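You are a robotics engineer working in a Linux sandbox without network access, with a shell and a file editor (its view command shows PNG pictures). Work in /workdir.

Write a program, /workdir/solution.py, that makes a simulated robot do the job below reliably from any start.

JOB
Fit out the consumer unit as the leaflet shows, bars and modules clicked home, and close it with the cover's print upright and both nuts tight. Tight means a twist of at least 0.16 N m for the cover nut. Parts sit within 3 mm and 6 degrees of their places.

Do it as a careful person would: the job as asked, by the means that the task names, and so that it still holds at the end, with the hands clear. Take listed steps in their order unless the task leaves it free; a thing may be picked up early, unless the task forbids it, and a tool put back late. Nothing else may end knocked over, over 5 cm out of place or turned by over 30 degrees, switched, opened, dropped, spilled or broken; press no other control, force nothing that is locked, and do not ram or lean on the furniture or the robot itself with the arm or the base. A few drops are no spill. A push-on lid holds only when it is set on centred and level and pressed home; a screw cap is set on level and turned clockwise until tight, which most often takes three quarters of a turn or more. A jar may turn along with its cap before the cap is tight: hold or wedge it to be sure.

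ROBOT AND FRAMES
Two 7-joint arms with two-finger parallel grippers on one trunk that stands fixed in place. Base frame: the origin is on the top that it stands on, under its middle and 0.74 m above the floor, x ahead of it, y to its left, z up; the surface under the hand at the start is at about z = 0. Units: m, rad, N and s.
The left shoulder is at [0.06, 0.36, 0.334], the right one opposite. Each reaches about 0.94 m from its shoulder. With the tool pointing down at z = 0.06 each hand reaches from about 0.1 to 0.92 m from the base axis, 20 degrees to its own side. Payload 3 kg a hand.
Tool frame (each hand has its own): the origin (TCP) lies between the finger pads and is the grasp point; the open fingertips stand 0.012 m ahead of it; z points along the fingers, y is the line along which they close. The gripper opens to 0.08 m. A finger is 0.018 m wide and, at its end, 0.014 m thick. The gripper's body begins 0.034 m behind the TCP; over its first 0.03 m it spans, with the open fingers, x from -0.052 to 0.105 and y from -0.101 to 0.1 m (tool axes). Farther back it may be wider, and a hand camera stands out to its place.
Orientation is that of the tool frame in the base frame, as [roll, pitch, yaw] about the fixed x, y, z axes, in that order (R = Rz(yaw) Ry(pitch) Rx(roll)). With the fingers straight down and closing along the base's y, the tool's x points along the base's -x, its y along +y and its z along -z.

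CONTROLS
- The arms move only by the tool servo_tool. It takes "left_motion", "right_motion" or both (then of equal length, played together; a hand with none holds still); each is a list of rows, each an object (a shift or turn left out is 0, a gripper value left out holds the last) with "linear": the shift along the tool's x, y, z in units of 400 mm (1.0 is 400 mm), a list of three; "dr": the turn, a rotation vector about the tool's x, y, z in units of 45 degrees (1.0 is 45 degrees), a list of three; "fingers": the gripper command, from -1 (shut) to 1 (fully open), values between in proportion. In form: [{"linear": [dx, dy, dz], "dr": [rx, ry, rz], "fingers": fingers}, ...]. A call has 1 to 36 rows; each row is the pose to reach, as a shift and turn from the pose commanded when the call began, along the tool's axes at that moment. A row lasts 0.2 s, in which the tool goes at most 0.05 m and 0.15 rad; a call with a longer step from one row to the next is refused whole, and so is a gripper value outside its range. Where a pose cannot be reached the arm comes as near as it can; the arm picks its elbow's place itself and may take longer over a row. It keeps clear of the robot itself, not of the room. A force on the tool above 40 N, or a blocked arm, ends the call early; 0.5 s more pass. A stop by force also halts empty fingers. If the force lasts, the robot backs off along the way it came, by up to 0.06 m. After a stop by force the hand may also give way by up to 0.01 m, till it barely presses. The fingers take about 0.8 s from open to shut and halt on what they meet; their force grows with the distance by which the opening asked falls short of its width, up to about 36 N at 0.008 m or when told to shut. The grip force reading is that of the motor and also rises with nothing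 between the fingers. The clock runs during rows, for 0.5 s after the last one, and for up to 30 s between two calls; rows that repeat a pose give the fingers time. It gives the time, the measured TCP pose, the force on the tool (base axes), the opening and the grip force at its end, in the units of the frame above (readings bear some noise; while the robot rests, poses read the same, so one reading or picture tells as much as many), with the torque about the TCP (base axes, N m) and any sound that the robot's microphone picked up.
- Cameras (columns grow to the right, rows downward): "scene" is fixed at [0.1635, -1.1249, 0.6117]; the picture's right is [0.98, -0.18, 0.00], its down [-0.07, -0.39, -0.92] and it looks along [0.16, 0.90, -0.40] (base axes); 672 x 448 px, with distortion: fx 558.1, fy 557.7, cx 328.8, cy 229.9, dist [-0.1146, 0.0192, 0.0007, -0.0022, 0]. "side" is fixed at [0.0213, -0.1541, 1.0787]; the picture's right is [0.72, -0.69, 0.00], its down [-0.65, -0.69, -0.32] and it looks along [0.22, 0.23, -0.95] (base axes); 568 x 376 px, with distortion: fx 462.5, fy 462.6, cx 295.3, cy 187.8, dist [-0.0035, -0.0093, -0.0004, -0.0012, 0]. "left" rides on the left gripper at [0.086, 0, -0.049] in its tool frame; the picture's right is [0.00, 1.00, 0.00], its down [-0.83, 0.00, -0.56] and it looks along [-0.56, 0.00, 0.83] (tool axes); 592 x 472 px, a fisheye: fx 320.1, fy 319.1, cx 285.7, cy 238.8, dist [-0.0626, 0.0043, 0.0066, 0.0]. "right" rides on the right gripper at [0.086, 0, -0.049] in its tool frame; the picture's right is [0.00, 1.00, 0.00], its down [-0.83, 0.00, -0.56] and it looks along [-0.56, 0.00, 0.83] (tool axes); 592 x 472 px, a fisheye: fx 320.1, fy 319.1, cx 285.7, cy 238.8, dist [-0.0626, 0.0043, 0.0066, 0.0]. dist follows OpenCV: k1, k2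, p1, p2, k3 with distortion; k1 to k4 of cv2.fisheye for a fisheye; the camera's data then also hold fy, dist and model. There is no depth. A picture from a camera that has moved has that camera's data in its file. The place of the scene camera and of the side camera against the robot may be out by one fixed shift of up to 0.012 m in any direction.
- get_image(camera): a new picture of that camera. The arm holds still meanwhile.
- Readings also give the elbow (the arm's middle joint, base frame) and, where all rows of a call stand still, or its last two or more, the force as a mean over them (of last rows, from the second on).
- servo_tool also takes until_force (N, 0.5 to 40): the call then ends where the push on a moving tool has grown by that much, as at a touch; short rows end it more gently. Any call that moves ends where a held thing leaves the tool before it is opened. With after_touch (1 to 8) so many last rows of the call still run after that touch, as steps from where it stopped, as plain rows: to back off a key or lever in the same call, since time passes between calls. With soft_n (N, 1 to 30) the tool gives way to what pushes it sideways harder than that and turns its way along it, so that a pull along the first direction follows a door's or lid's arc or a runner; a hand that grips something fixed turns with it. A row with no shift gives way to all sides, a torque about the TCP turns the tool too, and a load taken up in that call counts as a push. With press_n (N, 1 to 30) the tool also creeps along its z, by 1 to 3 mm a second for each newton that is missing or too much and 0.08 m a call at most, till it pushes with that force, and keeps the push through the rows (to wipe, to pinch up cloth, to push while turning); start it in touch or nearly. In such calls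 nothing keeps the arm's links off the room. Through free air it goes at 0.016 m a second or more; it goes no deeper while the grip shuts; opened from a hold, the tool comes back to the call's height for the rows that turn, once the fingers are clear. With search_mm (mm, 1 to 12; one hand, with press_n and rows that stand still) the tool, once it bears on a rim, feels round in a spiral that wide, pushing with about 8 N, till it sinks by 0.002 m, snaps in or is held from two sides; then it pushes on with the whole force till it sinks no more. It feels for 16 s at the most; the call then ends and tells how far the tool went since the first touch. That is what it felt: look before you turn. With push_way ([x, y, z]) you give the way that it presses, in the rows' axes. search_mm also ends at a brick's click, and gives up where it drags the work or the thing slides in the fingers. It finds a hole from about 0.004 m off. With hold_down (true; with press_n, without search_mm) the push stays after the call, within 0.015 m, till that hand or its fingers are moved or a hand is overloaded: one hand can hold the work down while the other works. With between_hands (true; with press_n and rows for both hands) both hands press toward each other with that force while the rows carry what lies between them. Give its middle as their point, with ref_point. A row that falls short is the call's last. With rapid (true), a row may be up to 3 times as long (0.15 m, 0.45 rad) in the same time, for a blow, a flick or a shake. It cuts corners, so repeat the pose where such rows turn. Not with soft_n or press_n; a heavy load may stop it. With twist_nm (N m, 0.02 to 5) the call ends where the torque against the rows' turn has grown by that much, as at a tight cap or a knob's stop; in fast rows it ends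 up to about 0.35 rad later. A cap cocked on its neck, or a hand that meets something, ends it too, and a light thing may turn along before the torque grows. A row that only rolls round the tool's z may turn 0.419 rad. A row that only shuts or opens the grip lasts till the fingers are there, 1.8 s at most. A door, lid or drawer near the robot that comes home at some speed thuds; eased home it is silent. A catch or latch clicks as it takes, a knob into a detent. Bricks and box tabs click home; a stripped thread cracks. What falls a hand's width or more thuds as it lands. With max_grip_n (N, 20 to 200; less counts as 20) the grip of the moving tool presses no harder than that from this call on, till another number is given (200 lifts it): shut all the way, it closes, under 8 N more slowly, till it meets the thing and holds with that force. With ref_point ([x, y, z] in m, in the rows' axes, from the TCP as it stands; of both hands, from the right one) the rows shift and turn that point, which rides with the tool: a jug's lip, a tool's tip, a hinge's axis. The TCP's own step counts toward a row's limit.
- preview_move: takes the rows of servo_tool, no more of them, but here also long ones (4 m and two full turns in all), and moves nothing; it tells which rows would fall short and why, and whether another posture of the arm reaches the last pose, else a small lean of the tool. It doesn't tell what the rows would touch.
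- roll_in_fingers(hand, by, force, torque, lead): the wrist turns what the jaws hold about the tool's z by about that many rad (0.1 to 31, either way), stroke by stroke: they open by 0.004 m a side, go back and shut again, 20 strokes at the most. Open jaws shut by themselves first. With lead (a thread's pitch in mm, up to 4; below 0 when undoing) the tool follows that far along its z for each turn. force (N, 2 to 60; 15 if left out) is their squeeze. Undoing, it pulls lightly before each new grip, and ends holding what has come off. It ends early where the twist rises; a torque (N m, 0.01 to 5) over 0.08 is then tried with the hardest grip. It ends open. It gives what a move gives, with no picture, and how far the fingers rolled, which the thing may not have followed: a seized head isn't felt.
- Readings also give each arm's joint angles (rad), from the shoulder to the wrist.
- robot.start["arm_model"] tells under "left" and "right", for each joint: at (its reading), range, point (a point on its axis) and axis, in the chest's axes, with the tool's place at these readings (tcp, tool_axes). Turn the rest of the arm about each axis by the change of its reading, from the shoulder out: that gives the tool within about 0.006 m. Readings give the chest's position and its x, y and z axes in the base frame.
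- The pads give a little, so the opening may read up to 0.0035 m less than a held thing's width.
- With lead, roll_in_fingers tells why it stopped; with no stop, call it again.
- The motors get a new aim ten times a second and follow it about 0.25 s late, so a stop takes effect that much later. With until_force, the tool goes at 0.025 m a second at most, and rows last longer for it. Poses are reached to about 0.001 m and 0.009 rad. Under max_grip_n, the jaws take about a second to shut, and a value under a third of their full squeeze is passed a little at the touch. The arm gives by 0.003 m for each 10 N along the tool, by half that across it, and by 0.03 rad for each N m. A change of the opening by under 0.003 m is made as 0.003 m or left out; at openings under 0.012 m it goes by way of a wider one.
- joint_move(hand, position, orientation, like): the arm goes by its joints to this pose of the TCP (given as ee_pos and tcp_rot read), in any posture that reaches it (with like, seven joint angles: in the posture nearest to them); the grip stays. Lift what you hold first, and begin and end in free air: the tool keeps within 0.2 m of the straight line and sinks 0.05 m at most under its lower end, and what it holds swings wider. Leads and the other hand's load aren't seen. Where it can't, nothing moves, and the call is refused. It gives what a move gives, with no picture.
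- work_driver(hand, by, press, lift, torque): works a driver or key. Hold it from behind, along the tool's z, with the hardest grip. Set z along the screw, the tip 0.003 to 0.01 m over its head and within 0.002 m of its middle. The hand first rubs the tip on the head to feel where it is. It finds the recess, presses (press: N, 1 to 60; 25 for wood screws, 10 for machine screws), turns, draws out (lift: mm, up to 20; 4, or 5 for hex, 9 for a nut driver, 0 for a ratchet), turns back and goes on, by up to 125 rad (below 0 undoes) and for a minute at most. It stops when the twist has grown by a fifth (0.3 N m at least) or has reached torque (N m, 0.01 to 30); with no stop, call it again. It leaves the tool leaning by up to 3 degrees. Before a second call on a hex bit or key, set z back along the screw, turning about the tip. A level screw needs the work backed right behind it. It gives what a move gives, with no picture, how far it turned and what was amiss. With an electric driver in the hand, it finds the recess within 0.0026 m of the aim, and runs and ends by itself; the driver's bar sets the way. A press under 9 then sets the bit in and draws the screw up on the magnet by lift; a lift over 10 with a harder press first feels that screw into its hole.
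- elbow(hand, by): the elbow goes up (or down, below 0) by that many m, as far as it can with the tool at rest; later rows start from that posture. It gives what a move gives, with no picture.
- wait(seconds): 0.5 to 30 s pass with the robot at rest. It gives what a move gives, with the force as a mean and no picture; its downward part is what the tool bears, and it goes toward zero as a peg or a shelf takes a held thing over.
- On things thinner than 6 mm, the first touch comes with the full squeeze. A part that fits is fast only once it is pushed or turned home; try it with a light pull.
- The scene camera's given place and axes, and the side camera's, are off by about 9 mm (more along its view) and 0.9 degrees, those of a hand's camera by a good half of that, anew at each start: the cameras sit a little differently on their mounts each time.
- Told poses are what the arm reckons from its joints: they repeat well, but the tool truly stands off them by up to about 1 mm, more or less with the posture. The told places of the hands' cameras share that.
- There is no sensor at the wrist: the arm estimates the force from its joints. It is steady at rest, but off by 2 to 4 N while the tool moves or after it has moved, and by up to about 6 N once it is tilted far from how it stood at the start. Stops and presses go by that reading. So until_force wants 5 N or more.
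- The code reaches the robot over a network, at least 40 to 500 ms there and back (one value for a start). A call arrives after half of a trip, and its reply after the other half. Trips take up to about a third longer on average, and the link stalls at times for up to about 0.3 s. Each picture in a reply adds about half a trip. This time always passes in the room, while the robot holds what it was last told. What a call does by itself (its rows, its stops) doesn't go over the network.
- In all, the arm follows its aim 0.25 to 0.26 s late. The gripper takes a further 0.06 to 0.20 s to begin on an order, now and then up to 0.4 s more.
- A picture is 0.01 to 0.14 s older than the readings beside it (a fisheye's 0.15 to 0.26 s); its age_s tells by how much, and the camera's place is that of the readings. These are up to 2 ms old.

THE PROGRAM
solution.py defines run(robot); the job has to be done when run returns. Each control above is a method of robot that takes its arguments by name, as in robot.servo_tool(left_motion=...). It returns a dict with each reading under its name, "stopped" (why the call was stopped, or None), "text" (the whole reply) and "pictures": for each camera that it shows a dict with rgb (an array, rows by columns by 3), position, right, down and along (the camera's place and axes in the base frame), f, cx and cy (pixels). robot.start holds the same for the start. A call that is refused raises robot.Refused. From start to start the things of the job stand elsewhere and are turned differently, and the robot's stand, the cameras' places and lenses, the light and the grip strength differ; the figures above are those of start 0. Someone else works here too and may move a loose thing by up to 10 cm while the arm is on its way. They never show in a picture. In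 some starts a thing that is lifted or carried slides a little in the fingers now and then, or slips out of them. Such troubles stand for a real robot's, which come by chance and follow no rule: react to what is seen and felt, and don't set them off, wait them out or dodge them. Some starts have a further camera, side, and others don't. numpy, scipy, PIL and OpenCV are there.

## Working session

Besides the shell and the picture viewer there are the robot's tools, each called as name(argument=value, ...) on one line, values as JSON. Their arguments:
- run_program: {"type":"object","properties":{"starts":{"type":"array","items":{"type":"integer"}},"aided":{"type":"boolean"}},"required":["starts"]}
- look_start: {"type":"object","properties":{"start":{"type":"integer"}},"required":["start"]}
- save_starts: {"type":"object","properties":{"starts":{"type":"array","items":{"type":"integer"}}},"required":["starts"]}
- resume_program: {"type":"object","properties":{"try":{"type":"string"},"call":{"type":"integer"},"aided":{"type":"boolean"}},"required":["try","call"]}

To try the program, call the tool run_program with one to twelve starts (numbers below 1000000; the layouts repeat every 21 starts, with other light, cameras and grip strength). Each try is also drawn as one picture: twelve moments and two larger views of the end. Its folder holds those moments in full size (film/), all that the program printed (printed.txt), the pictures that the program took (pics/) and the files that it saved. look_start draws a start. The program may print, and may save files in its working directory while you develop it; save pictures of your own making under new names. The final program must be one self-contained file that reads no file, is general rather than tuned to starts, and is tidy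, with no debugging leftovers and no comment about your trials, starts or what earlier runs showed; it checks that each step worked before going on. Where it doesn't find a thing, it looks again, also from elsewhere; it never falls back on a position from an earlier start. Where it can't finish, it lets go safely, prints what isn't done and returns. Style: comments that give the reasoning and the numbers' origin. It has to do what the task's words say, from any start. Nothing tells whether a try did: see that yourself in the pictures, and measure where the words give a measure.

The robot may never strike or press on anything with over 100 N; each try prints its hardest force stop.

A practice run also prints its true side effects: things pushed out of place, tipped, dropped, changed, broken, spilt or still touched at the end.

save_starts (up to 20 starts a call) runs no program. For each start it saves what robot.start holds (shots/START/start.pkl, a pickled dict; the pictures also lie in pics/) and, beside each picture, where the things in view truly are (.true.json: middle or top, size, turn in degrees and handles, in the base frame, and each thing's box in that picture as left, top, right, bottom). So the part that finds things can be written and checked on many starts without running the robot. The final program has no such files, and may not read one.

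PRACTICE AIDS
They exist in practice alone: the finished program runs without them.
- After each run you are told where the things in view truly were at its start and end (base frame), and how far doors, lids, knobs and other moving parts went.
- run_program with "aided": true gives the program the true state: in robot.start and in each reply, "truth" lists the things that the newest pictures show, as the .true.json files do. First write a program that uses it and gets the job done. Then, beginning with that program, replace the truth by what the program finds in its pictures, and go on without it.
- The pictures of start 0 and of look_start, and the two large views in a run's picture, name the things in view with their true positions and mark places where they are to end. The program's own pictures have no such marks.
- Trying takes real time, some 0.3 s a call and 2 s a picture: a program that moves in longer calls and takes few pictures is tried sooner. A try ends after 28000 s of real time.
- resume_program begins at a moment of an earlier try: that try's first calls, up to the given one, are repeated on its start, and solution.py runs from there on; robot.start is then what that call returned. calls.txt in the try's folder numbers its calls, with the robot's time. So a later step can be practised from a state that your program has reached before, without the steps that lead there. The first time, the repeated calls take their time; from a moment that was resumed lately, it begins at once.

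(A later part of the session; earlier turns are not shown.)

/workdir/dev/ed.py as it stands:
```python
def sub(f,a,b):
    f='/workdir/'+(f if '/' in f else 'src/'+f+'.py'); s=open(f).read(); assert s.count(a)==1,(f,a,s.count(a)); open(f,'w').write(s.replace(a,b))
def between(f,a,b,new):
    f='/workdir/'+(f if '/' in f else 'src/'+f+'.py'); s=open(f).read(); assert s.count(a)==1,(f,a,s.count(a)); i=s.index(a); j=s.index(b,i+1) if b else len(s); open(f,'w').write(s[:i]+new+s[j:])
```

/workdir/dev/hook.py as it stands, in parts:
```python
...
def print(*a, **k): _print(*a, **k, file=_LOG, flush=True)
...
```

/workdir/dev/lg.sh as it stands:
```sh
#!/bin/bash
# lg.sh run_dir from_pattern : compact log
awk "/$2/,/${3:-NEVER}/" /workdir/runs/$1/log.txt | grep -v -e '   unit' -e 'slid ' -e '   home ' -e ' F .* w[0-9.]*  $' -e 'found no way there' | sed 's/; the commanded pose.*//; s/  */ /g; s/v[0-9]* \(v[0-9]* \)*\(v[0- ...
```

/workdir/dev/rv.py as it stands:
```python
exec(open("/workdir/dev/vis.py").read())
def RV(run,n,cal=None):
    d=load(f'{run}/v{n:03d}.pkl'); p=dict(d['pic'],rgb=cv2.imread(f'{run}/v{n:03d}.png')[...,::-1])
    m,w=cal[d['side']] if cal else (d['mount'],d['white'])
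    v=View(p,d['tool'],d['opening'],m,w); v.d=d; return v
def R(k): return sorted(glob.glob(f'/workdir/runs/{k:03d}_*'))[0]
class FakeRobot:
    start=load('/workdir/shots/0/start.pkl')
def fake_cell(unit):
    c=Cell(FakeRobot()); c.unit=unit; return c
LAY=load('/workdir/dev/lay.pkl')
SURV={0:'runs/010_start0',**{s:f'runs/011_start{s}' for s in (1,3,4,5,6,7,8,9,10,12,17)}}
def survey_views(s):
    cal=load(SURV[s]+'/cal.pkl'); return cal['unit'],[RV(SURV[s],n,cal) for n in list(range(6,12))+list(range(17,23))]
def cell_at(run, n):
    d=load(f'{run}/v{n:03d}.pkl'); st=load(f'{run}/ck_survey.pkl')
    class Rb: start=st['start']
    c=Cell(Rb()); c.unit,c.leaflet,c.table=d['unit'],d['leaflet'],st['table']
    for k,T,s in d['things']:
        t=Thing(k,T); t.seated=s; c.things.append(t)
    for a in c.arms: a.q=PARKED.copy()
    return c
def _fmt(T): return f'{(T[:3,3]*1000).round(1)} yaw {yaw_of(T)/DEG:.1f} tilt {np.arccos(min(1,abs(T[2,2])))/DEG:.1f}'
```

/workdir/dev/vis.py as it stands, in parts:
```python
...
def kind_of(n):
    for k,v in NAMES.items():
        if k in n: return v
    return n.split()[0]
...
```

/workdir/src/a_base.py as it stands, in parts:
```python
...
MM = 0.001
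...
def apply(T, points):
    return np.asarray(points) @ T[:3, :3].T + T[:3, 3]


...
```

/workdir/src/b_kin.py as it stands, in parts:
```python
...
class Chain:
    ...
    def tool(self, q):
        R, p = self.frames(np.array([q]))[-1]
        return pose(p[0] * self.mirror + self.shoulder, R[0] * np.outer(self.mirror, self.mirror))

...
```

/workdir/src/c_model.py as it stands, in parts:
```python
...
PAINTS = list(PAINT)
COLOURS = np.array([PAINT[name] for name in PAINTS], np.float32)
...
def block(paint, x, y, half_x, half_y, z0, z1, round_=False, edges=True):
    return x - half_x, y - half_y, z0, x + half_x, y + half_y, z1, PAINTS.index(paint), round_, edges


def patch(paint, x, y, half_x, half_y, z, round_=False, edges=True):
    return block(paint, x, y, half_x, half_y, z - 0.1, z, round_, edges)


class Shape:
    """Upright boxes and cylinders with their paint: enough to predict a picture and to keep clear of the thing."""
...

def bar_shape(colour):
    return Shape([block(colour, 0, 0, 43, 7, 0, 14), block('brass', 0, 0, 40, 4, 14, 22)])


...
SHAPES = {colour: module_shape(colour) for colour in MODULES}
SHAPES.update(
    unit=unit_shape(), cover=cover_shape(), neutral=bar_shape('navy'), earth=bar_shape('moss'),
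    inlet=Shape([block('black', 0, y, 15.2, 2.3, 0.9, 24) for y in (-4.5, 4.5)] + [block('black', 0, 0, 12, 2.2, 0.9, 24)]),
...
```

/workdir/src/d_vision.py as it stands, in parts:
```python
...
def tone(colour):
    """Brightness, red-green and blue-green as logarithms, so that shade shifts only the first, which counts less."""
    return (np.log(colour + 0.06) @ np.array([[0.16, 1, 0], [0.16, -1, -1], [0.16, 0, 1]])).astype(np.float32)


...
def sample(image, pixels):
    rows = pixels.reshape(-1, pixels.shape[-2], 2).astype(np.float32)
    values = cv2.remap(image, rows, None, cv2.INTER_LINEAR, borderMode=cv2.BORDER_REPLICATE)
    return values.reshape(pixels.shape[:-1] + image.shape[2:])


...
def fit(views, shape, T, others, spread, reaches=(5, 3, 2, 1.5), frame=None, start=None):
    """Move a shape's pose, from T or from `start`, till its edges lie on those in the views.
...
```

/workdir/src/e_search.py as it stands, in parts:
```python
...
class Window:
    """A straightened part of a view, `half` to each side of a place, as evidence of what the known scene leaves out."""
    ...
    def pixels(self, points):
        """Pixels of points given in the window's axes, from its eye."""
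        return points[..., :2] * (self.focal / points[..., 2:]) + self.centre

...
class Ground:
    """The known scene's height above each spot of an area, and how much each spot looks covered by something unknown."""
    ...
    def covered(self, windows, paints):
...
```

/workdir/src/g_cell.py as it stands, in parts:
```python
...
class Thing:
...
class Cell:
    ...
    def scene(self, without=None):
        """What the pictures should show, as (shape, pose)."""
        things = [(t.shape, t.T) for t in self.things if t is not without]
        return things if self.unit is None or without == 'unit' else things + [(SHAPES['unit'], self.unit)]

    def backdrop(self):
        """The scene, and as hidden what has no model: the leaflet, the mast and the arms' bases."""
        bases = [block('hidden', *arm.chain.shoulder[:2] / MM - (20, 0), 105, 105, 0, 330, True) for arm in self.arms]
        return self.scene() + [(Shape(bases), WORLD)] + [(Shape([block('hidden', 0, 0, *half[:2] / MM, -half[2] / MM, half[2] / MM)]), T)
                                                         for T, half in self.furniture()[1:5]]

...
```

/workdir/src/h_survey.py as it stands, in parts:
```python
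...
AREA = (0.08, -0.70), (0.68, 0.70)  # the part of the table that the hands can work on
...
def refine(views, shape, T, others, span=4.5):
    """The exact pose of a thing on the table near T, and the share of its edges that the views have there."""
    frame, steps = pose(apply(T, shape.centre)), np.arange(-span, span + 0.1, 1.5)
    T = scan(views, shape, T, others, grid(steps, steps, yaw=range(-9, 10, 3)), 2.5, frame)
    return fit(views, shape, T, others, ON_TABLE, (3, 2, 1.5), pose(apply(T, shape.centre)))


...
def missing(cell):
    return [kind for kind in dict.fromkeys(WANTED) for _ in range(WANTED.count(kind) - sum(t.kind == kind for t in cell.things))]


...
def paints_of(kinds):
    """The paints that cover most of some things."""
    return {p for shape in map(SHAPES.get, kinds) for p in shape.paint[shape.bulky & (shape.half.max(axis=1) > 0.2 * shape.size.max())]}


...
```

```bash
cd /workdir && dev/lg.sh 043_start11 'STEP 0' | head -90; cat > dev/t64.py <<'E'
exec(open('/workdir/dev/rv.py').read())
run='runs/043_start10'
c=cell_at(run,44); views=[RV(run,n) for n in (42,43,44)]
area=np.clip([(0.256-0.2,0.512-0.2),(0.456,0.712)],*AREA)
windows = [Window(view, c.backdrop(), view.eye * [1, 1, 0], 0.32, 2 * MM) for view in views]
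g=Ground(c.scene(),*area); P=paints_of(missing(c)); print([PAINTS[p] for p in P])
cov=g.covered(windows,P); print(cov.max(), cv2.GaussianBlur(cov,(0,0),1.5).max())
for w,v in zip(windows,views):
    pts=np.array([[0.248+d,0.512,0.014] for d in (-0.008,-0.004,0,0.004,0.008)])
    px=w.pixels((pts-w.eye)@w.axes)[None]
    print(sample(w.tones,px)[0].round(2).tolist(), sample(w.known,px), sample(w.valid,px))
print([tone(0.8*COLOURS[p]) for p in P])
cv2.imwrite('view/a.png',np.hstack([v.rgb[...,::-1] for v in views]))
E
python3 dev/t64.py; sed -n '/^def tone/,/^class View/p' src/d_vision.py | head -30
```

```text
STEP 0 neutral
 choice right cost 46 q [ 0.8 0.5 0.6 2.2 -0.2 0.3 -0.5] [153.2 221.4 18.5] yaw -63.8 tilt 15.0 
 v23 sight neutral 0.97 -0.6 0.7 0.0 0 0 0
neutral: the fingers did not close on the neutral as they should
 v27 sight neutral 0.59 -0.7 1.5 -0.0 -0 -0 -1
 tow right [ 92.8 132.6 36.8] yaw -158.4 tilt 35.0 -> [150.3 106.3 36.8] yaw -113.4 tilt 35.0 
 [220] servo r 93.1 132.8 37.1 F -3 1 2 w0.0 touch
 choice left cost 35 q [ 1.2 -0.3 -0.1 2.9 0.4 1. 0.4] [122.5 119.1 19.4] yaw 156.5 tilt 30.0 
 v28 sight neutral 1.00 -0.3 5.8 -0.0 0 0 -216
 v29 sight neutral 0.67 0.4 -0.0 -0.0 -0 -0 -1
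 tow right [148.9 106.3 37. ] yaw -125.9 tilt 35.0 -> [173.2 88.7 37. ] yaw -125.9 tilt 35.0 
 [274] servo r 149.3 106.1 37.0 F -1 1 1 w0.0 touch
 choice left cost 34 q [ 1. -0.2 0.1 2.8 0.3 1. 0.2] [148.9 106.2 19.4] yaw 144.2 tilt 30.0 
 v30 sight neutral 1.00 -1.0 0.2 0.0 -0 0 1
 DRILL drop neutral [420.4 60.2 149.4] yaw 90.0 tilt 30.0
 [310] servo l 420.5 60.2 149.4 F -2 0 -1 w25.2 thud 
neutral: the neutral has slipped out of the fingers
 v33 suspects 0.20 [ 0.36 -0. 0.04] 
 v38 examine neutral 1.28 0.59 [0.425 0.063 0.039] [-0.05 0.21 0.98] 
 v48 suspects 0.20 [ 0.36 -0. 0.04] 
 v53 examine neutral 1.29 0.60 [0.426 0.062 0.039] [-0.05 0.24 0.97] 
 turn neutral left cost 22 w 0.008 [421.2 62.3 56.2] yaw 81.1 tilt 14.3 -> [200. 150. 29.] yaw 90.2 tilt 0.0 
 v54 sight neutral 0.69 2.2 -1.5 0.5 -1 1 2
 [506] servo l 200.0 150.0 30.2 F 1 0 5 w7.0 touch
 v57 choice right cost 14 q [ 1.3 0.3 -0. 2.3 -0. 0.5 -0.3] [198.1 150.4 16.5] yaw -89.7 tilt 0.0 
 v58 sight neutral 0.96 -2.1 1.9 0.0 0 -0 3
 v59 held neutral 0.79 -0.3 0.1 -0.3 0 1 -0
 v60 held neutral 0.78 0.1 0.4 -0.0 0 -1 0
 [568] servo r 422.3 60.1 43.2 F -1 3 2 w13.3 touch
 touch 0 0 -0.6 0.4 1.5 -0 -1 -1
 [574] servo r 422.0 59.6 41.7 F -4 -1 26 w13.3 snap 
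 pressed True -0.2 0.1 -0.0 1 1 -1
== checkpoint 0 after call 307 clock 578 cpu 122
STEP 1 earth
 v61 sight earth 1.00 0.8 0.9 0.0 -0 -0 1
 tow left [193.7 365.5 36.8] yaw -151.4 tilt 45.0 -> [265.6 312.6 36.8] yaw -121.4 tilt 45.0 
 v62 sight earth 1.00 0.4 -0.2 0.0 0 -0 -2
 tow right [193.3 362.5 36.9] yaw 133.5 tilt 45.0 -> [264.9 230.7 36.9] yaw 133.5 tilt 45.0 
 v63 sight earth 1.00 -0.6 0.1 0.0 -0 -0 1
 tow left [193.5 365.6 36.9] yaw -151.4 tilt 45.0 -> [244.9 334.1 36.9] yaw -121.4 tilt 45.0 
 v64 sight earth 1.00 -0.0 -0.0 0.0 -0 -0 -0
 tow left [193.5 365.6 36.9] yaw -151.4 tilt 45.0 -> [236.5 286.5 36.9] yaw -151.4 tilt 45.0 
 v65 sight earth 1.00 -0.0 -0.0 0.0 -0 -0 -1
 tow left [193.5 365.6 36.9] yaw -151.5 tilt 45.0 -> [189.1 187.1 37. ] yaw 163.5 tilt 45.0 
 v66 sight earth 1.00 -0.1 0.0 0.0 -0 -0 1
 tow left [193.5 365.7 36.9] yaw -151.5 tilt 45.0 -> [240.1 222.7 36.9] yaw -166.5 tilt 45.0 
 v67 sight earth 0.79 0.2 -0.0 -0.0 -0 -0 1
 tow left [193.2 365.9 36.9] yaw -136.4 tilt 45.1 -> [220.4 188.4 37. ] yaw -166.4 tilt 45.0 
 [670] servo l 194.2 366.6 37.1 F -1 2 0 w0.0 touch
 choice right cost 17 q [ 1.2 0.5 0.1 2. -0.1 0.7 -0.2] [219. 218.5 16.5] yaw -91.4 tilt 0.0 
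 v68 sight earth 0.96 0.1 -1.3 -0.0 0 -0 3
 DRILL drop earth [218.4 218.4 121.5] yaw -91.2 tilt 0.2
 [707] servo r 218.3 218.4 121.5 F 0 2 -1 w25.3 thud 
earth: the earth has slipped out of the fingers
 v71 suspects 0.20 [ 0.36 -0. 0.04] 
 v76 examine earth 0.62 0.40 [0.429 0.06 0.043] [0. 1. 0.] 
 v86 suspects 0.20 [ 0.36 -0. 0.04] 0.11 [0.24 0.22 0.01] 
 v91 examine earth 0.35 0.36 [0.415 0.057 0.043] [-0. 1. -0.02] 
 v96 examine earth 1.56 0.91 [0.232 0.218 0.006] [-0. -1. 0.] 
 turn earth left cost 113 w 0.022 [232.5 218.5 21.6] yaw 89.0 tilt 30.0 -> [200. 135. 43.] yaw 90.2 tilt 60.0 
 v97 sight earth 0.80 -0.1 0.0 -0.5 -0 -0 0
 [951] servo l 200.6 135.5 43.7 F 0 0 0 w21.0 touch
 v100 suspects 0.20 [ 0.36 -0. 0.04] 
 v105 examine earth 0.58 0.36 [0.429 0.06 0.043] [-0.01 1. 0.06] 
 v115 suspects 0.20 [ 0.36 -0. 0.04] 
 v120 examine earth 0.63 0.41 [0.428 0.06 0.043] [-0.01 1. 0.02] 
 v132 suspects 0.20 [ 0.36 -0. 0.04] 
 v137 examine earth 0.64 0.41 [0.429 0.06 0.043] [0. 1. 0.01] 
earth: no loose earth is to be seen
 v147 suspects 0.20 [ 0.36 -0. 0.04] 
 v152 examine earth 0.66 0.44 [0.429 0.06 0.043] [-0. 1. 0.] 
 v164 suspects 0.20 [ 0.36 -0. 0.04] 
 v169 examine earth 0.57 0.37 [0.429 0.061 0.042] [ 0.01 1. -0.04] 
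earth: no loose earth is to be seen
 v179 suspects 0.20 [ 0.36 -0. 0.04] 
 v184 examine earth 0.54 0.32 [0.428 0.06 0.043] [0. 0.99 0.11] 
 v196 suspects 0.20 [ 0.36 -0. 0.04] 
 v201 examine earth 0.65 0.42 [0.428 0.06 0.043] [0.01 1. 0.03] 
earth: no loose earth is to be seen
 v211 suspects 0.20 [ 0.36 -0. 0.04] 
 v216 examine earth 0.66 0.41 [0.428 0.06 0.043] [0. 1. 0.03] 
 v228 suspects 0.20 [ 0.36 -0. 0.04] 
 v233 examine earth 0.57 0.35 [0.429 0.06 0.043] [-0.01 1. -0. ] 
earth: no loose earth is to be seen
 v243 suspects 0.20 [ 0.36 -0. 0.04] 
 v248 examine earth 0.55 0.33 [0.429 0.06 0.043] [ 0. 1. -0.05] 
 v260 suspects 0.20 [ 0.36 -0. 0.04] 
 v265 examine earth 0.48 0.29 [0.429 0.06 0.043] [-0.02 1. -0.05] 
earth: no loose earth is to be seen
['moss', 'brass']
0.26492914983204435 0.07873123851837634
[[-0.14000000059604645, 0.1599999964237213, -0.6899999976158142], [-0.07000000029802322, 0.05000000074505806, -0.6800000071525574], [-0.2199999988079071, -0.5799999833106995, -0.5699999928474426], [-0.23000000417232513, -0.75, -0.5299999713897705], [-0.23000000417232513, -0.75, -0.5299999713897705]] [[0.1906 0.1092 0.0022 0.0005 0.0005]] [[1. 1. 1. 1. 1.]]
[[-0.09000000357627869, 0.14000000059604645, -0.6399999856948853], [-0.03999999910593033, 0.05000000074505806, -0.6800000071525574], [-0.20000000298023224, -0.550000011920929, -0.5199999809265137], [-0.2199999988079071, -0.699999988079071, -0.5099999904632568], [-0.20000000298023224, -0.6899999976158142, -0.4699999988079071]] [[0.2058 0.115  0.0021 0.0008 0.0008]] [[1. 1. 1. 1. 1.]]
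[[-0.3100000023841858, 0.23999999463558197, -0.8299999833106995], [-0.18000000715255737, -0.029999999329447746, -0.7099999785423279], [-0.25999999046325684, -0.800000011920929, -0.5899999737739563], [-0.25, -0.8600000143051147, -0.5799999833106995], [-0.2800000011920929, -0.8999999761581421, -0.6000000238418579]] [[0.1285 0.0658 0.0004 0.0003 0.0003]] [[1. 1. 1. 1. 1.]]
[array([-0.5205, -0.5815, -0.6395], dtype=float32), array([-0.1391,  0.2091, -0.6257], dtype=float32)]
def tone(colour):
    """Brightness, red-green and blue-green as logarithms, so that shade shifts only the first, which counts less."""
    return (np.log(colour + 0.06) @ np.array([[0.16, 1, 0], [0.16, -1, -1], [0.16, 0, 1]])).astype(np.float32)


class View:[ WARN:0@1.187] global loadsave.cpp:1063 imwrite_ Unsupported depth image for selected encoder is fallbacked to CV_8U.
```

View /workdir/view/a.png

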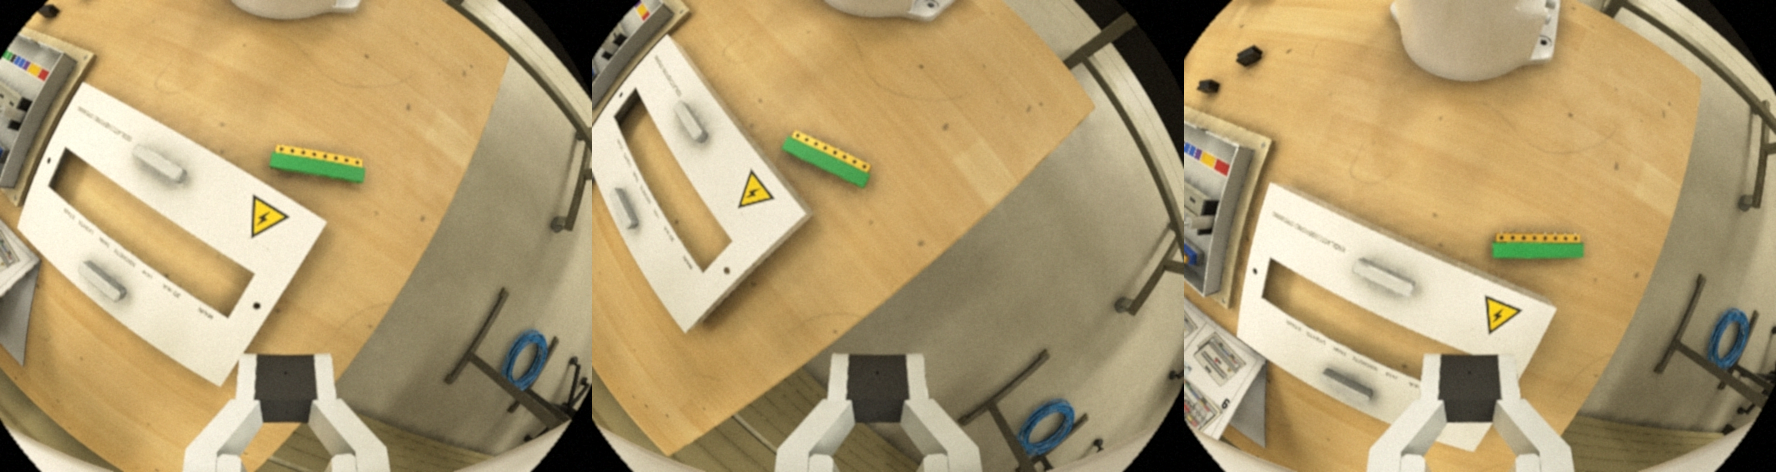

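```bash
cd /workdir && cat src/d_vision.py src/e_find.py
```

```text
# ---------------------------------------------------------------- pictures

def tone(colour):
    """Brightness, red-green and blue-green as logarithms, so that shade shifts only the first, which counts less."""
    return (np.log(colour + 0.06) @ np.array([[0.16, 1, 0], [0.16, -1, -1], [0.16, 0, 1]])).astype(np.float32)


class View:
    """One fisheye picture with the camera's pose, and the hand that it shows."""

    def __init__(self, picture, tool, opening, mount, white):
        self.rgb = picture['rgb'].astype(np.float32)
        self.told = pose(picture['position'], np.array([picture['right'], picture['down'], picture['along']]).T)
        self.focal, self.centre = np.array([picture['f'], picture['fy']]), np.array([picture['cx'], picture['cy']])
        self.lens = np.r_[np.asarray(picture['dist'])[::-1], 1]
        self.tool, self.hand = tool, (hand_shape(opening), tool)
        self.correct(mount, white)
        pixels = np.dstack(np.meshgrid(np.arange(0, 592, 8), np.arange(0, 472, 8))).reshape(-1, 2) + 3.5
        clear = self.shows(pixels) & np.isinf(trace([self.hand], self, self.rays(pixels))[0])
        clear = cv2.resize(clear.reshape(59, 74).astype(np.float32), self.rgb.shape[1::-1], interpolation=cv2.INTER_NEAREST)
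        self.clear = cv2.erode(clear, np.ones((11, 11)))  # 1 where the picture shows the room, not the hand

    def correct(self, mount, white):
        self.T = self.told @ mount
        self.eye = self.T[:3, 3]
        self.image = (self.rgb / white).astype(np.float32)
        self.tones = tone(self.image)

    def project(self, points):
        p = (points - self.eye) @ self.T[:3, :3]
        off_axis = np.hypot(p[..., 0], p[..., 1]) + 1e-12
        angle = np.arctan2(off_axis, p[..., 2])
        return p[..., :2] * (angle * np.polyval(self.lens, angle ** 2) / off_axis)[..., None] * self.focal + self.centre

    def rays(self, pixels):
        xy = (pixels - self.centre) / self.focal
        bent = np.hypot(xy[:, 0], xy[:, 1]) + 1e-12
        angle = bent
        for _ in range(6):
            angle = bent / np.polyval(self.lens, angle ** 2)
        return np.c_[xy * (np.sin(angle) / bent)[:, None], np.cos(angle)] @ self.T[:3, :3].T

    def shows(self, pixels):
        """Inside the frame and inside the lens's circle (radius about 310 pixels)."""
        return (((pixels > 4) & (pixels < np.array(self.rgb.shape[1::-1]) - 5)).all(axis=-1)
                & (np.linalg.norm(pixels - self.centre, axis=-1) < 300))


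def sample(image, pixels):
    rows = pixels.reshape(-1, pixels.shape[-2], 2).astype(np.float32)
    values = cv2.remap(image, rows, None, cv2.INTER_LINEAR, borderMode=cv2.BORDER_REPLICATE)
    return values.reshape(pixels.shape[:-1] + image.shape[2:])


def trace(scene, view, rays):
    """Distance, paint and expected colour along a view's rays into a list of (shape, pose)."""
    depth, paint, facing_up = np.full(len(rays), np.inf), np.full(len(rays), PAINTS.index('hidden')), np.zeros((len(rays), 1))
    for shape, T in scene:
        near = np.flatnonzero(np.linalg.norm(np.cross(rays, T[:3, 3] - view.eye), axis=1) < shape.radius)
        d, p, normal = shape.cast(apply(inv(T), view.eye), rays[near] @ T[:3, :3])
        hit = d < depth[near]
        depth[near[hit]], paint[near[hit]], facing_up[near[hit]] = d[hit], p[hit], normal[hit] @ T[2:3, :3].T
    # Right under the hand, upward faces get less than half of the light.
    x, y, z = apply(inv(view.tool), view.eye + np.minimum(depth, 1)[:, None] * rays).T
    light = 1 - 0.55 * np.exp(-(x / 0.025) ** 2 - (y / 0.08) ** 2 - (z / 0.06) ** 2)
    return depth, paint, tone(COLOURS[paint] * np.where(facing_up > 0.6, light[:, None], SIDE_SHADE))


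class Edges:
    """The edge points of a shape that a view should show, each with the step in colour expected across it."""

    def __init__(self, view, shape, T, others):
        self.view = view
        eye = apply(inv(T), view.eye)
        points, ways = shape.outline(eye, max(2 * MM, np.linalg.norm(eye) / 60))
        pixels = view.project(apply(T, points))
        along = view.project(apply(T, points + ways * MM)) - pixels
        length = np.linalg.norm(along, axis=1)
        keep = view.shows(pixels) & (length > 0.25)
        points, pixels, across = points[keep], pixels[keep], (along[:, ::-1] * [1, -1] / (length[:, None] + 1e-9))[keep]
        probes = pixels + np.array([-2.2, -0.3, 0.3, 2.2])[:, None, None] * across
        scene = [(shape, T), view.hand, (TABLE, np.eye(4))] + others
        depth, paint, colour = (a.reshape((4, len(points)) + a.shape[1:])
                                for a in trace(scene, view, view.rays(probes.reshape(-1, 2))))
        step = colour[2] - colour[1]
        size = np.linalg.norm(step, axis=1)
        wide = np.linalg.norm(colour[3] - colour[0] - step, axis=1) < 0.5 * size
        bare = depth[1:3].min(axis=0) > np.linalg.norm(points - eye, axis=1) - 2 * MM
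        keep = bare & wide & (size > 0.17) & (paint != PAINTS.index('hidden')).all(axis=0)
        self.points, self.across, self.step, self.size = points[keep], across[keep], step[keep], size[keep]

    def likeness(self, seen):
        """0 to 1: how well steps in colour (edge points on the last axis but one) match the expected ones."""
        match = (seen * self.step).sum(axis=-1) / self.size
        cosine = match / (np.linalg.norm(seen, axis=-1) + 1e-6)
        return np.clip(match / (0.35 * self.size), 0, 1) * np.clip(2.5 * cosine - 0.75, 0, 1)

    def support(self, poses, reach=2.0):
        """For each pose, the share of the edges that the picture has within about `reach` pixels."""
        pixels = self.view.project(np.einsum('nij,kj->nki', poses[:, :3, :3], self.points) + poses[:, None, :3, 3])
        tones = cv2.GaussianBlur(self.view.tones, (0, 0), 0.4 * reach)
        return self.likeness(sample(tones, pixels + reach * self.across) - sample(tones, pixels - reach * self.across)).mean(axis=1)

    def offsets(self, T, reach):
        """How many pixels each edge lies off its predicted place, and how far to trust that."""
        steps = np.arange(-reach - 2.5, reach + 2.51, 0.5)
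        lines = self.view.project(apply(T, self.points)) + steps[:, None, None] * self.across
        profile = sum(sample(self.view.image, lines + k * self.across[:, ::-1] * [1, -1]) for k in (-1, 0, 1)) / 3
        slope = np.linalg.norm(gaussian_filter1d(profile, 1.8, axis=0, order=1, mode='nearest'), axis=-1)
        before, top, after = slope[3:-5], slope[4:-4], slope[5:-3]
        trust = (top > before) * (top >= after) * self.likeness(tone(profile[8:]) - tone(profile[:-8]))
        best = (trust * np.sqrt(top) * np.exp(-0.5 * (steps[4:-4, None] / reach) ** 2)).argmax(axis=0)
        before, top, after, trust = (a[best, np.arange(len(best))] for a in (before, top, after, trust))
        between = np.clip(0.5 * (before - after) / np.minimum(before - 2 * top + after, -1e-9), -1, 1)
        return steps[best + 4] + 0.5 * between, trust * np.clip(top / 0.06, 0, 1)


def fit(views, shape, T, others, spread, reaches=(5, 3, 2, 1.5), frame=None, start=None):
    """Move a shape's pose, from T or from `start`, till its edges lie on those in the views.

    `spread` is how far T may be off in shift and turn, in the axes of `frame` (the thing's own if left out).
    Returns the pose and the share of its edges found there.
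    """
    frame = T if frame is None else frame
    spread = np.asarray(spread, float)
    change = np.zeros(6) if start is None else untwist(inv(frame) @ start @ inv(T) @ frame) / spread

    def placed(v):
        return frame @ twist(v * spread) @ inv(frame) @ T

    for reach in reaches:
        edges = [e for e in (Edges(view, shape, placed(change), others) for view in views) if len(e.points)]
        if sum(len(e.points) for e in edges) < 8:
            return T, 0.0
        offset, trust = np.concatenate([e.offsets(placed(change), reach) for e in edges], axis=1)

        def positions(v):
            return np.concatenate([(e.view.project(apply(placed(v), e.points)) * e.across).sum(axis=1) for e in edges])

        slopes = (np.array([positions(change + 0.01 * d) for d in np.eye(6)]) - positions(change)).T / 0.01
        step = np.zeros(6)
        for scale in reach * np.array([1, 0.5, 0.35, 0.3, 0.3]):
            # Neighbouring points share their errors, so each counts as if it were good to 1.5 pixels.
            weight = trust / (1 + ((offset - slopes @ step) / scale) ** 2) ** 2 / 1.5 ** 2
            step = np.linalg.solve(slopes.T * weight @ slopes + np.eye(6), slopes.T * weight @ offset - change)
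        change = change + step
    T = placed(change)
    return T, np.average([e.support(T[None])[0] for e in edges], weights=[len(e.points) for e in edges])


def scan(views, shape, T, others, shifts, reach=3.0, frame=None):
    """The best of many changes (rows of shift and turn, in `frame`) to a pose, as a start for fit."""
    frame = T if frame is None else frame
    changes = np.tile(np.eye(4), (len(shifts), 1, 1))
    changes[:, :3, :3], changes[:, :3, 3] = Rotation.from_rotvec(shifts[:, 3:]).as_matrix(), shifts[:, :3]
    poses = frame @ changes @ (inv(frame) @ T)
    edges = [Edges(view, shape, T, others) for view in views]
    score = np.zeros(len(poses)) + sum(e.support(poses, reach) * len(e.points) for e in edges if len(e.points))
    return poses[(score * (1 - 0.05 * np.abs(shifts[:, :3]).sum(axis=1) / np.abs(shifts[:, :3]).max())).argmax()]


def grid(x=(0,), y=(0,), z=(0,), roll=(0,), pitch=(0,), yaw=(0,)):
    """All combinations of shifts (mm) and turns (degrees)."""
    return np.array(list(itertools.product(x, y, z, roll, pitch, yaw))) * ([MM] * 3 + [DEG] * 3)


# ---------------------------------------------------------------- finding things anywhere on the table

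SPOT = 2.5 * MM
TONE_SPREAD = np.array([0.18, 0.1, 0.13], np.float32)  # how far a tone strays between lights and cameras


def pattern(shape, rest):
    """A shape from above, as groups of points of one height and paint, and a ring of free air (paint None)."""
    corners = shape.wire(rest)[:, :3]
    low, high = corners.min(axis=0) - 6 * MM, corners.max(axis=0) + 6 * MM
    x, y = np.meshgrid(np.arange(low[0], high[0], MM), np.arange(low[1], high[1], MM))
    tops = np.c_[x.ravel(), y.ravel(), np.ones(x.size)]
    depth, paint, _ = shape.cast(apply(inv(rest), tops), np.tile(-rest[2, :3], (x.size, 1)))
    inside = np.isfinite(depth)
    level = np.round((1 - np.where(inside, depth, 1)) / (3 * MM))
    groups = {(z, p): inside & (level == z) & (paint == p) for z, p in set(zip(level[inside], paint[inside]))}
    apart = cv2.distanceTransform((~inside).reshape(x.shape).astype(np.uint8), cv2.DIST_L2, 3).ravel()
    groups[round(0.6 * level.max()), None] = (apart > 2.5) & (apart < 6)
    cores = {key: cv2.erode(g.reshape(x.shape).astype(np.uint8), np.ones((2, 2))).ravel() > 0 for key, g in groups.items()}
    return [(z * 3 * MM, p, tops[core, :2][::core.sum() // 1500 + 1]) for (z, p), core in cores.items() if core.sum() >= 12]


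class Plan:
    """Views merged on level planes: how much each spot at some height looks like a paint, or like free air."""

    def __init__(self, views, low, high):
        self.views, self.maps = views, {}
        self.spots = np.dstack(np.meshgrid(*(np.arange(a, b, SPOT) for a, b in zip(low, high))))

    def level(self, z):
        return np.dstack([self.spots, np.full(self.spots.shape[:2], z)])

    def map(self, z, paint):
        if (z, paint) not in self.maps:
            points, wood = self.level(z), tone(np.array(PAINT['wood']))
            wanted = wood if paint is None else tone(COLOURS[paint])
            spread = TONE_SPREAD + 0.2 * np.abs(wanted - wood)  # blur mixes in the surroundings
            total, weights, most = np.zeros((3,) + points.shape[:2])
            for view in self.views:
                pixels = view.project(points)
                clear = sample(view.clear, pixels) * (view.eye[2] > z + 0.02)
                like = clear / (1 + (((sample(view.tones, pixels) - wanted) / spread) ** 2).sum(axis=-1) / 6) ** 3
                # Near and steep views are the sharpest and the least hidden.
                weight = (view.eye[2] - z) ** 4 / ((points - view.eye) ** 2).sum(axis=-1) ** 4
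                total, weights, most = total + like * weight, weights + clear * weight, np.maximum(most, like)
            # Air is free if any view sees the table through it.
            self.maps[z, paint] = (most if paint is None else total / (weights + 1e-3)).astype(np.float32)
        return self.maps[z, paint]

    def outside(self, solids):
        points = self.level(0.005).reshape(-1, 3)
        inside = [(np.abs(apply(inv(T), points)) < half).all(axis=1) for T, half in solids]
        return ~np.any(inside, axis=0).reshape(self.spots.shape[:2])

    def candidates(self, shape, rest, taken):
        """Places outside the boxes `taken` for a shape that rests so, best first: (score from 0 to 1, pose)."""
        groups, yaws = pattern(shape, rest), np.arange(0, 360, 5) * DEG
        # A small mark tells as much about a thing's kind as a large plain face.
        weights = np.array([min(len(points), 200) ** 0.5 for *_, points in groups])
        reach = int(max(np.linalg.norm(points, axis=1).max() for *_, points in groups) / SPOT) + 1
        bins = (np.arange(-reach, reach + 2) - 0.5) * SPOT
        scores = np.zeros(yaws.shape + self.spots.shape[:2], np.float32)
        for score, R in zip(scores, turn(2, yaws)[:, :2, :2]):
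            for (z, paint, points), weight in zip(groups, weights / weights.sum()):
                kernel = np.histogram2d(*(R @ points.T)[::-1], bins)[0]
                score += weight * np.log(cv2.filter2D(self.map(z, paint), -1, kernel / kernel.sum()) + 0.05)
        scores = np.exp(scores) * self.outside(taken)
        while scores.max() > 0:
            k, row, column = np.unravel_index(scores.argmax(), scores.shape)
            yield scores[k, row, column], flat(*self.spots[row, column], yaws[k]) @ rest
            alike = np.abs(wrap(yaws - yaws[k])) < 150 * DEG  # turned end for end, it is another candidate
            scores[alike, max(row - 7, 0):row + 8, max(column - 7, 0):column + 8] = 0
```

```bash
cd /workdir && cat dev/t59.py; grep -h -o 'examine [a-z]* [-0-9.]* [0-9.]*' runs/*/log.txt | awk '{print $2,$3,$4}' | sort | uniq | awk '$2>0.7 && $2<1.5' | tr '\n' ';'; python3 - <<'E'
exec(open('/workdir/dev/rv.py').read())
ims=[cv2.imread(f'runs/043_start11/v{n:03d}.png') for n in (98,99,34)]
cv2.imwrite('view/a.png',np.hstack(ims))
E
```

```text
exec(open("dev/rv.py").read())
import re
def err(d,kind,T):
    c=apply(T,SHAPES[kind].centre); tr=[t for t in d['truth'] if kind_of(t['name'].replace('cover nut','nut'))==kind]
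    if not tr: return None
    t=min(tr,key=lambda t:np.linalg.norm(t['centre']-c)); e=((c-t['centre'])*1000).round(1)
    return e if np.abs(e).max()<15 else None
mode=sys.argv[1]
for run in sorted(glob.glob('runs/03[46]_*')):
  for n,what,kind,sup in re.findall(r'v(\d+) +(sight|held) (\w+) ([\d.]+)',open(run+'/log.txt').read()):
    if what!=mode: continue
    v=RV(run,int(n)); d=v.d; c=fake_cell(d['unit']); c.things=[Thing(k,T) for k,T,s in d['things']]; sh=SHAPES[kind]
    loose=[t for t,(k,T,s) in zip(c.things,d['things']) if k==kind and not s]
    if what=='sight':
        th=min(loose,key=lambda t:np.linalg.norm(t.T[:2,3]-v.tool[:2,3])); o=c.scene(without=th)
        A,sa=refine([v],sh,th.T,o,span=6); B,sb=refine([v],sh,A,o,span=15); ea,eb=err(d,kind,A),err(d,kind,B)
        if ea is not None and (sa<0.8 or eb is None or np.abs(ea).max()>1.3 or np.abs(eb).max()>1.3): print(run[5:],n,kind,round(sa,2),ea,round(sb,2),eb)
    else:
        T=v.tool@d['load'][1]; o=[x for x in c.scene() if not any(x[1] is t.T for t in loose)]
        s0=scan([v],sh,T,o,grid(x=np.arange(-9,9.1,1.5),z=np.arange(-6,12.1,1.5),pitch=range(-16,17,4)),3,v.tool)
        A,sa=fit([v],sh,T,o,(0.0004,0.0003,0.0004,0.003,0.005,0.003),(3,2,1.5),v.tool)
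        B,sb=fit([v],sh,T,o,(0.001,0.0005,0.0015,0.005,0.03,0.005),(4,3,2,1.5),v.tool,s0)
        C,sc=fit([v],sh,T,o,(0.003,0.0005,0.003,0.005,0.04,0.005),(4,3,2,1.5),v.tool,s0)
        e=[err(d,kind,X) for X in (A,B,C)]
        if e[0] is not None and (np.abs(e[0]).max()>1.5 or max(sb,sc)>sa+0.08): print(run[5:],n,kind,round(sa,2),e[0],round(sb,2),e[1],round(sc,2),e[2])
green 1.47 0.94;neutral 1.28 0.59;neutral 1.29 0.60;neutral 1.45 0.72;
```

View /workdir/view/a.png

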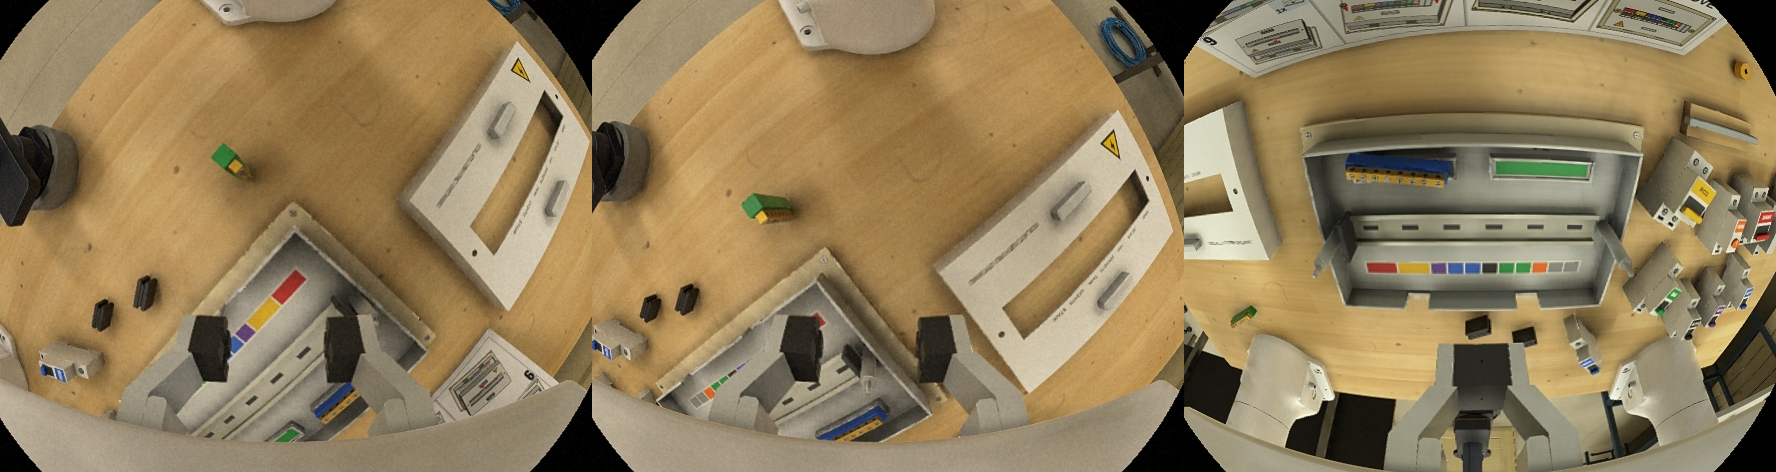

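```bash
cd /workdir && cat > /tmp/e.py <<'E'
exec(open('/workdir/dev/ed.py').read())
sub('c_model','''def bar_shape(colour):
    return Shape([block(colour, 0, 0, 43, 7, 0, 14), block('brass', 0, 0, 40, 4, 14, 22)])''','''def bar_shape(colour, shaded):
    """The ledge beside the brass lies in its shade."""
    return Shape([block(colour, 0, 0, 43, 7, 0, 14), patch(shaded, 0, 0, 43, 7, 14.05, edges=False), block('brass', 0, 0, 40, 4, 14, 22)])''')
sub('c_model',"neutral=bar_shape('navy'), earth=bar_shape('moss')","neutral=bar_shape('blue', 'navy'), earth=bar_shape('green', 'moss')")
E
cat > dev/t65.py <<'E'
exec(open("dev/rv.py").read())
import re
def err(d,kind,T):
    c=apply(T,SHAPES[kind].centre); tr=[t for t in d['truth'] if kind_of(t['name'].replace('cover nut','nut'))==kind]
    t=min(tr,key=lambda t:np.linalg.norm(t['centre']-c)); return (T[:3,:3].T@(c-t['centre'])*1000).round(1)
rows={'sight':[],'held':[]}
for run in sorted(glob.glob('runs/03[46]_*')+glob.glob('runs/04[23]_*')):
  for n,what,kind,sup in re.findall(r'v(\d+) +(sight|held) (neutral|earth) ([\d.]+)',open(run+'/log.txt').read()):
    v=RV(run,int(n)); d=v.d; c=fake_cell(d['unit']); c.things=[Thing(k,T) for k,T,s in d['things']]; sh=SHAPES[kind]
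    th=[t for t in c.things if t.kind==kind][0]; o=c.scene(without=th)
    if what=='sight':
        first = refine([v], sh, th.T, o, span=6); T,s=max(first, refine([v], sh, first[0], o, span=18), key=lambda f:f[1])
    else: T,s=fit([v],sh,v.tool@d['load'][1],o,(0.0004,0.0003,0.0004,0.003,0.005,0.003),(3,2,1.5),v.tool)
    e=err(d,kind,T)
    if np.abs(e).max()<15: rows[what].append(np.r_[s,np.abs(e)])
for k,r in rows.items(): print(k,len(r),np.mean(r,0),np.min(r,0)[0],np.max(r,0)[1:])
E
python3 dev/t65.py; python3 /tmp/e.py; python3 dev/t65.py
```

```text
sight 57 [0.9035 0.5877 0.4684 0.0825] 0.587146520614624 [6.6 1.9 0.9]
held 50 [0.8219 1.024  0.344  0.356 ] 0.5661073327064514 [6.3 1.  1.4]
sight 57 [0.9408 0.6211 0.5105 0.0754] 0.6405852437019348 [6.6 1.9 1. ]
held 50 [0.8545 1.03   0.344  0.362 ] 0.5988591909408569 [6.3 1.  1.4]
```

```bash
cd /workdir && cat > dev/t64.py <<'E'
exec(open('/workdir/dev/rv.py').read())
cases=[('runs/043_start10',(42,43,44),(0.256,0.512),None),('runs/043_start11',(69,70,71),(0.218,0.218),None),('runs/043_start11',(98,99,100),(0.2,0.15),None),
('runs/042_start9',(69,70,71),(0.206,-0.512),None),('runs/042_start9',(77,78,79),(0.386,-0.306),None),
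('runs/043_start11',tuple(range(106,116)),None,('nut','inlet','comb')),('runs/043_start10',tuple(range(50,61)),None,('nut','inlet','comb'))]
ims=[]
for run,ns,xy,drop in cases:
    c=cell_at(run,ns[-1]); views=[RV(run,n) for n in ns]
    if drop: c.things=[t for t in c.things if t.kind not in drop]
    area=np.clip([(xy[0]-0.2,xy[1]-0.2),(xy[0]+0.2,xy[1]+0.2)],*AREA) if xy else AREA
    windows = [Window(view, c.backdrop(), view.eye * [1, 1, 0], 0.32, 2 * MM) for view in views]
    g=Ground(c.scene(),*area); P=paints_of(missing(c))
    cov=cv2.GaussianBlur(g.covered(windows,P),(0,0),1.5)
    for w in windows: w.cache[None,2*MM]=cv2.GaussianBlur(np.clip(1-w.known/0.15,-1,1)*w.valid,(0,0),1)
    unk=cv2.GaussianBlur(g.covered(windows,[None]),(0,0),1.5)
    im=np.dstack([g.height*4,cov*2,unk]).clip(0,1)*255
    ims.append(cv2.copyMakeBorder(im,0,(560 if not xy else 180)-im.shape[0],0,(245 if not xy else 165)-im.shape[1],cv2.BORDER_CONSTANT,value=(90,90,90)))
small=ims[:5]+[ims[0]*0]
A=np.vstack([np.hstack(small[i:i+2]) for i in (0,2,4)]+[np.zeros((20,330,3))])
cv2.imwrite('view/a.png',cv2.resize(np.hstack([A]+ims[5:]).astype(np.uint8),None,fx=1.6,fy=1.6))
E
python3 dev/t64.py
```

```text
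(no output)
```

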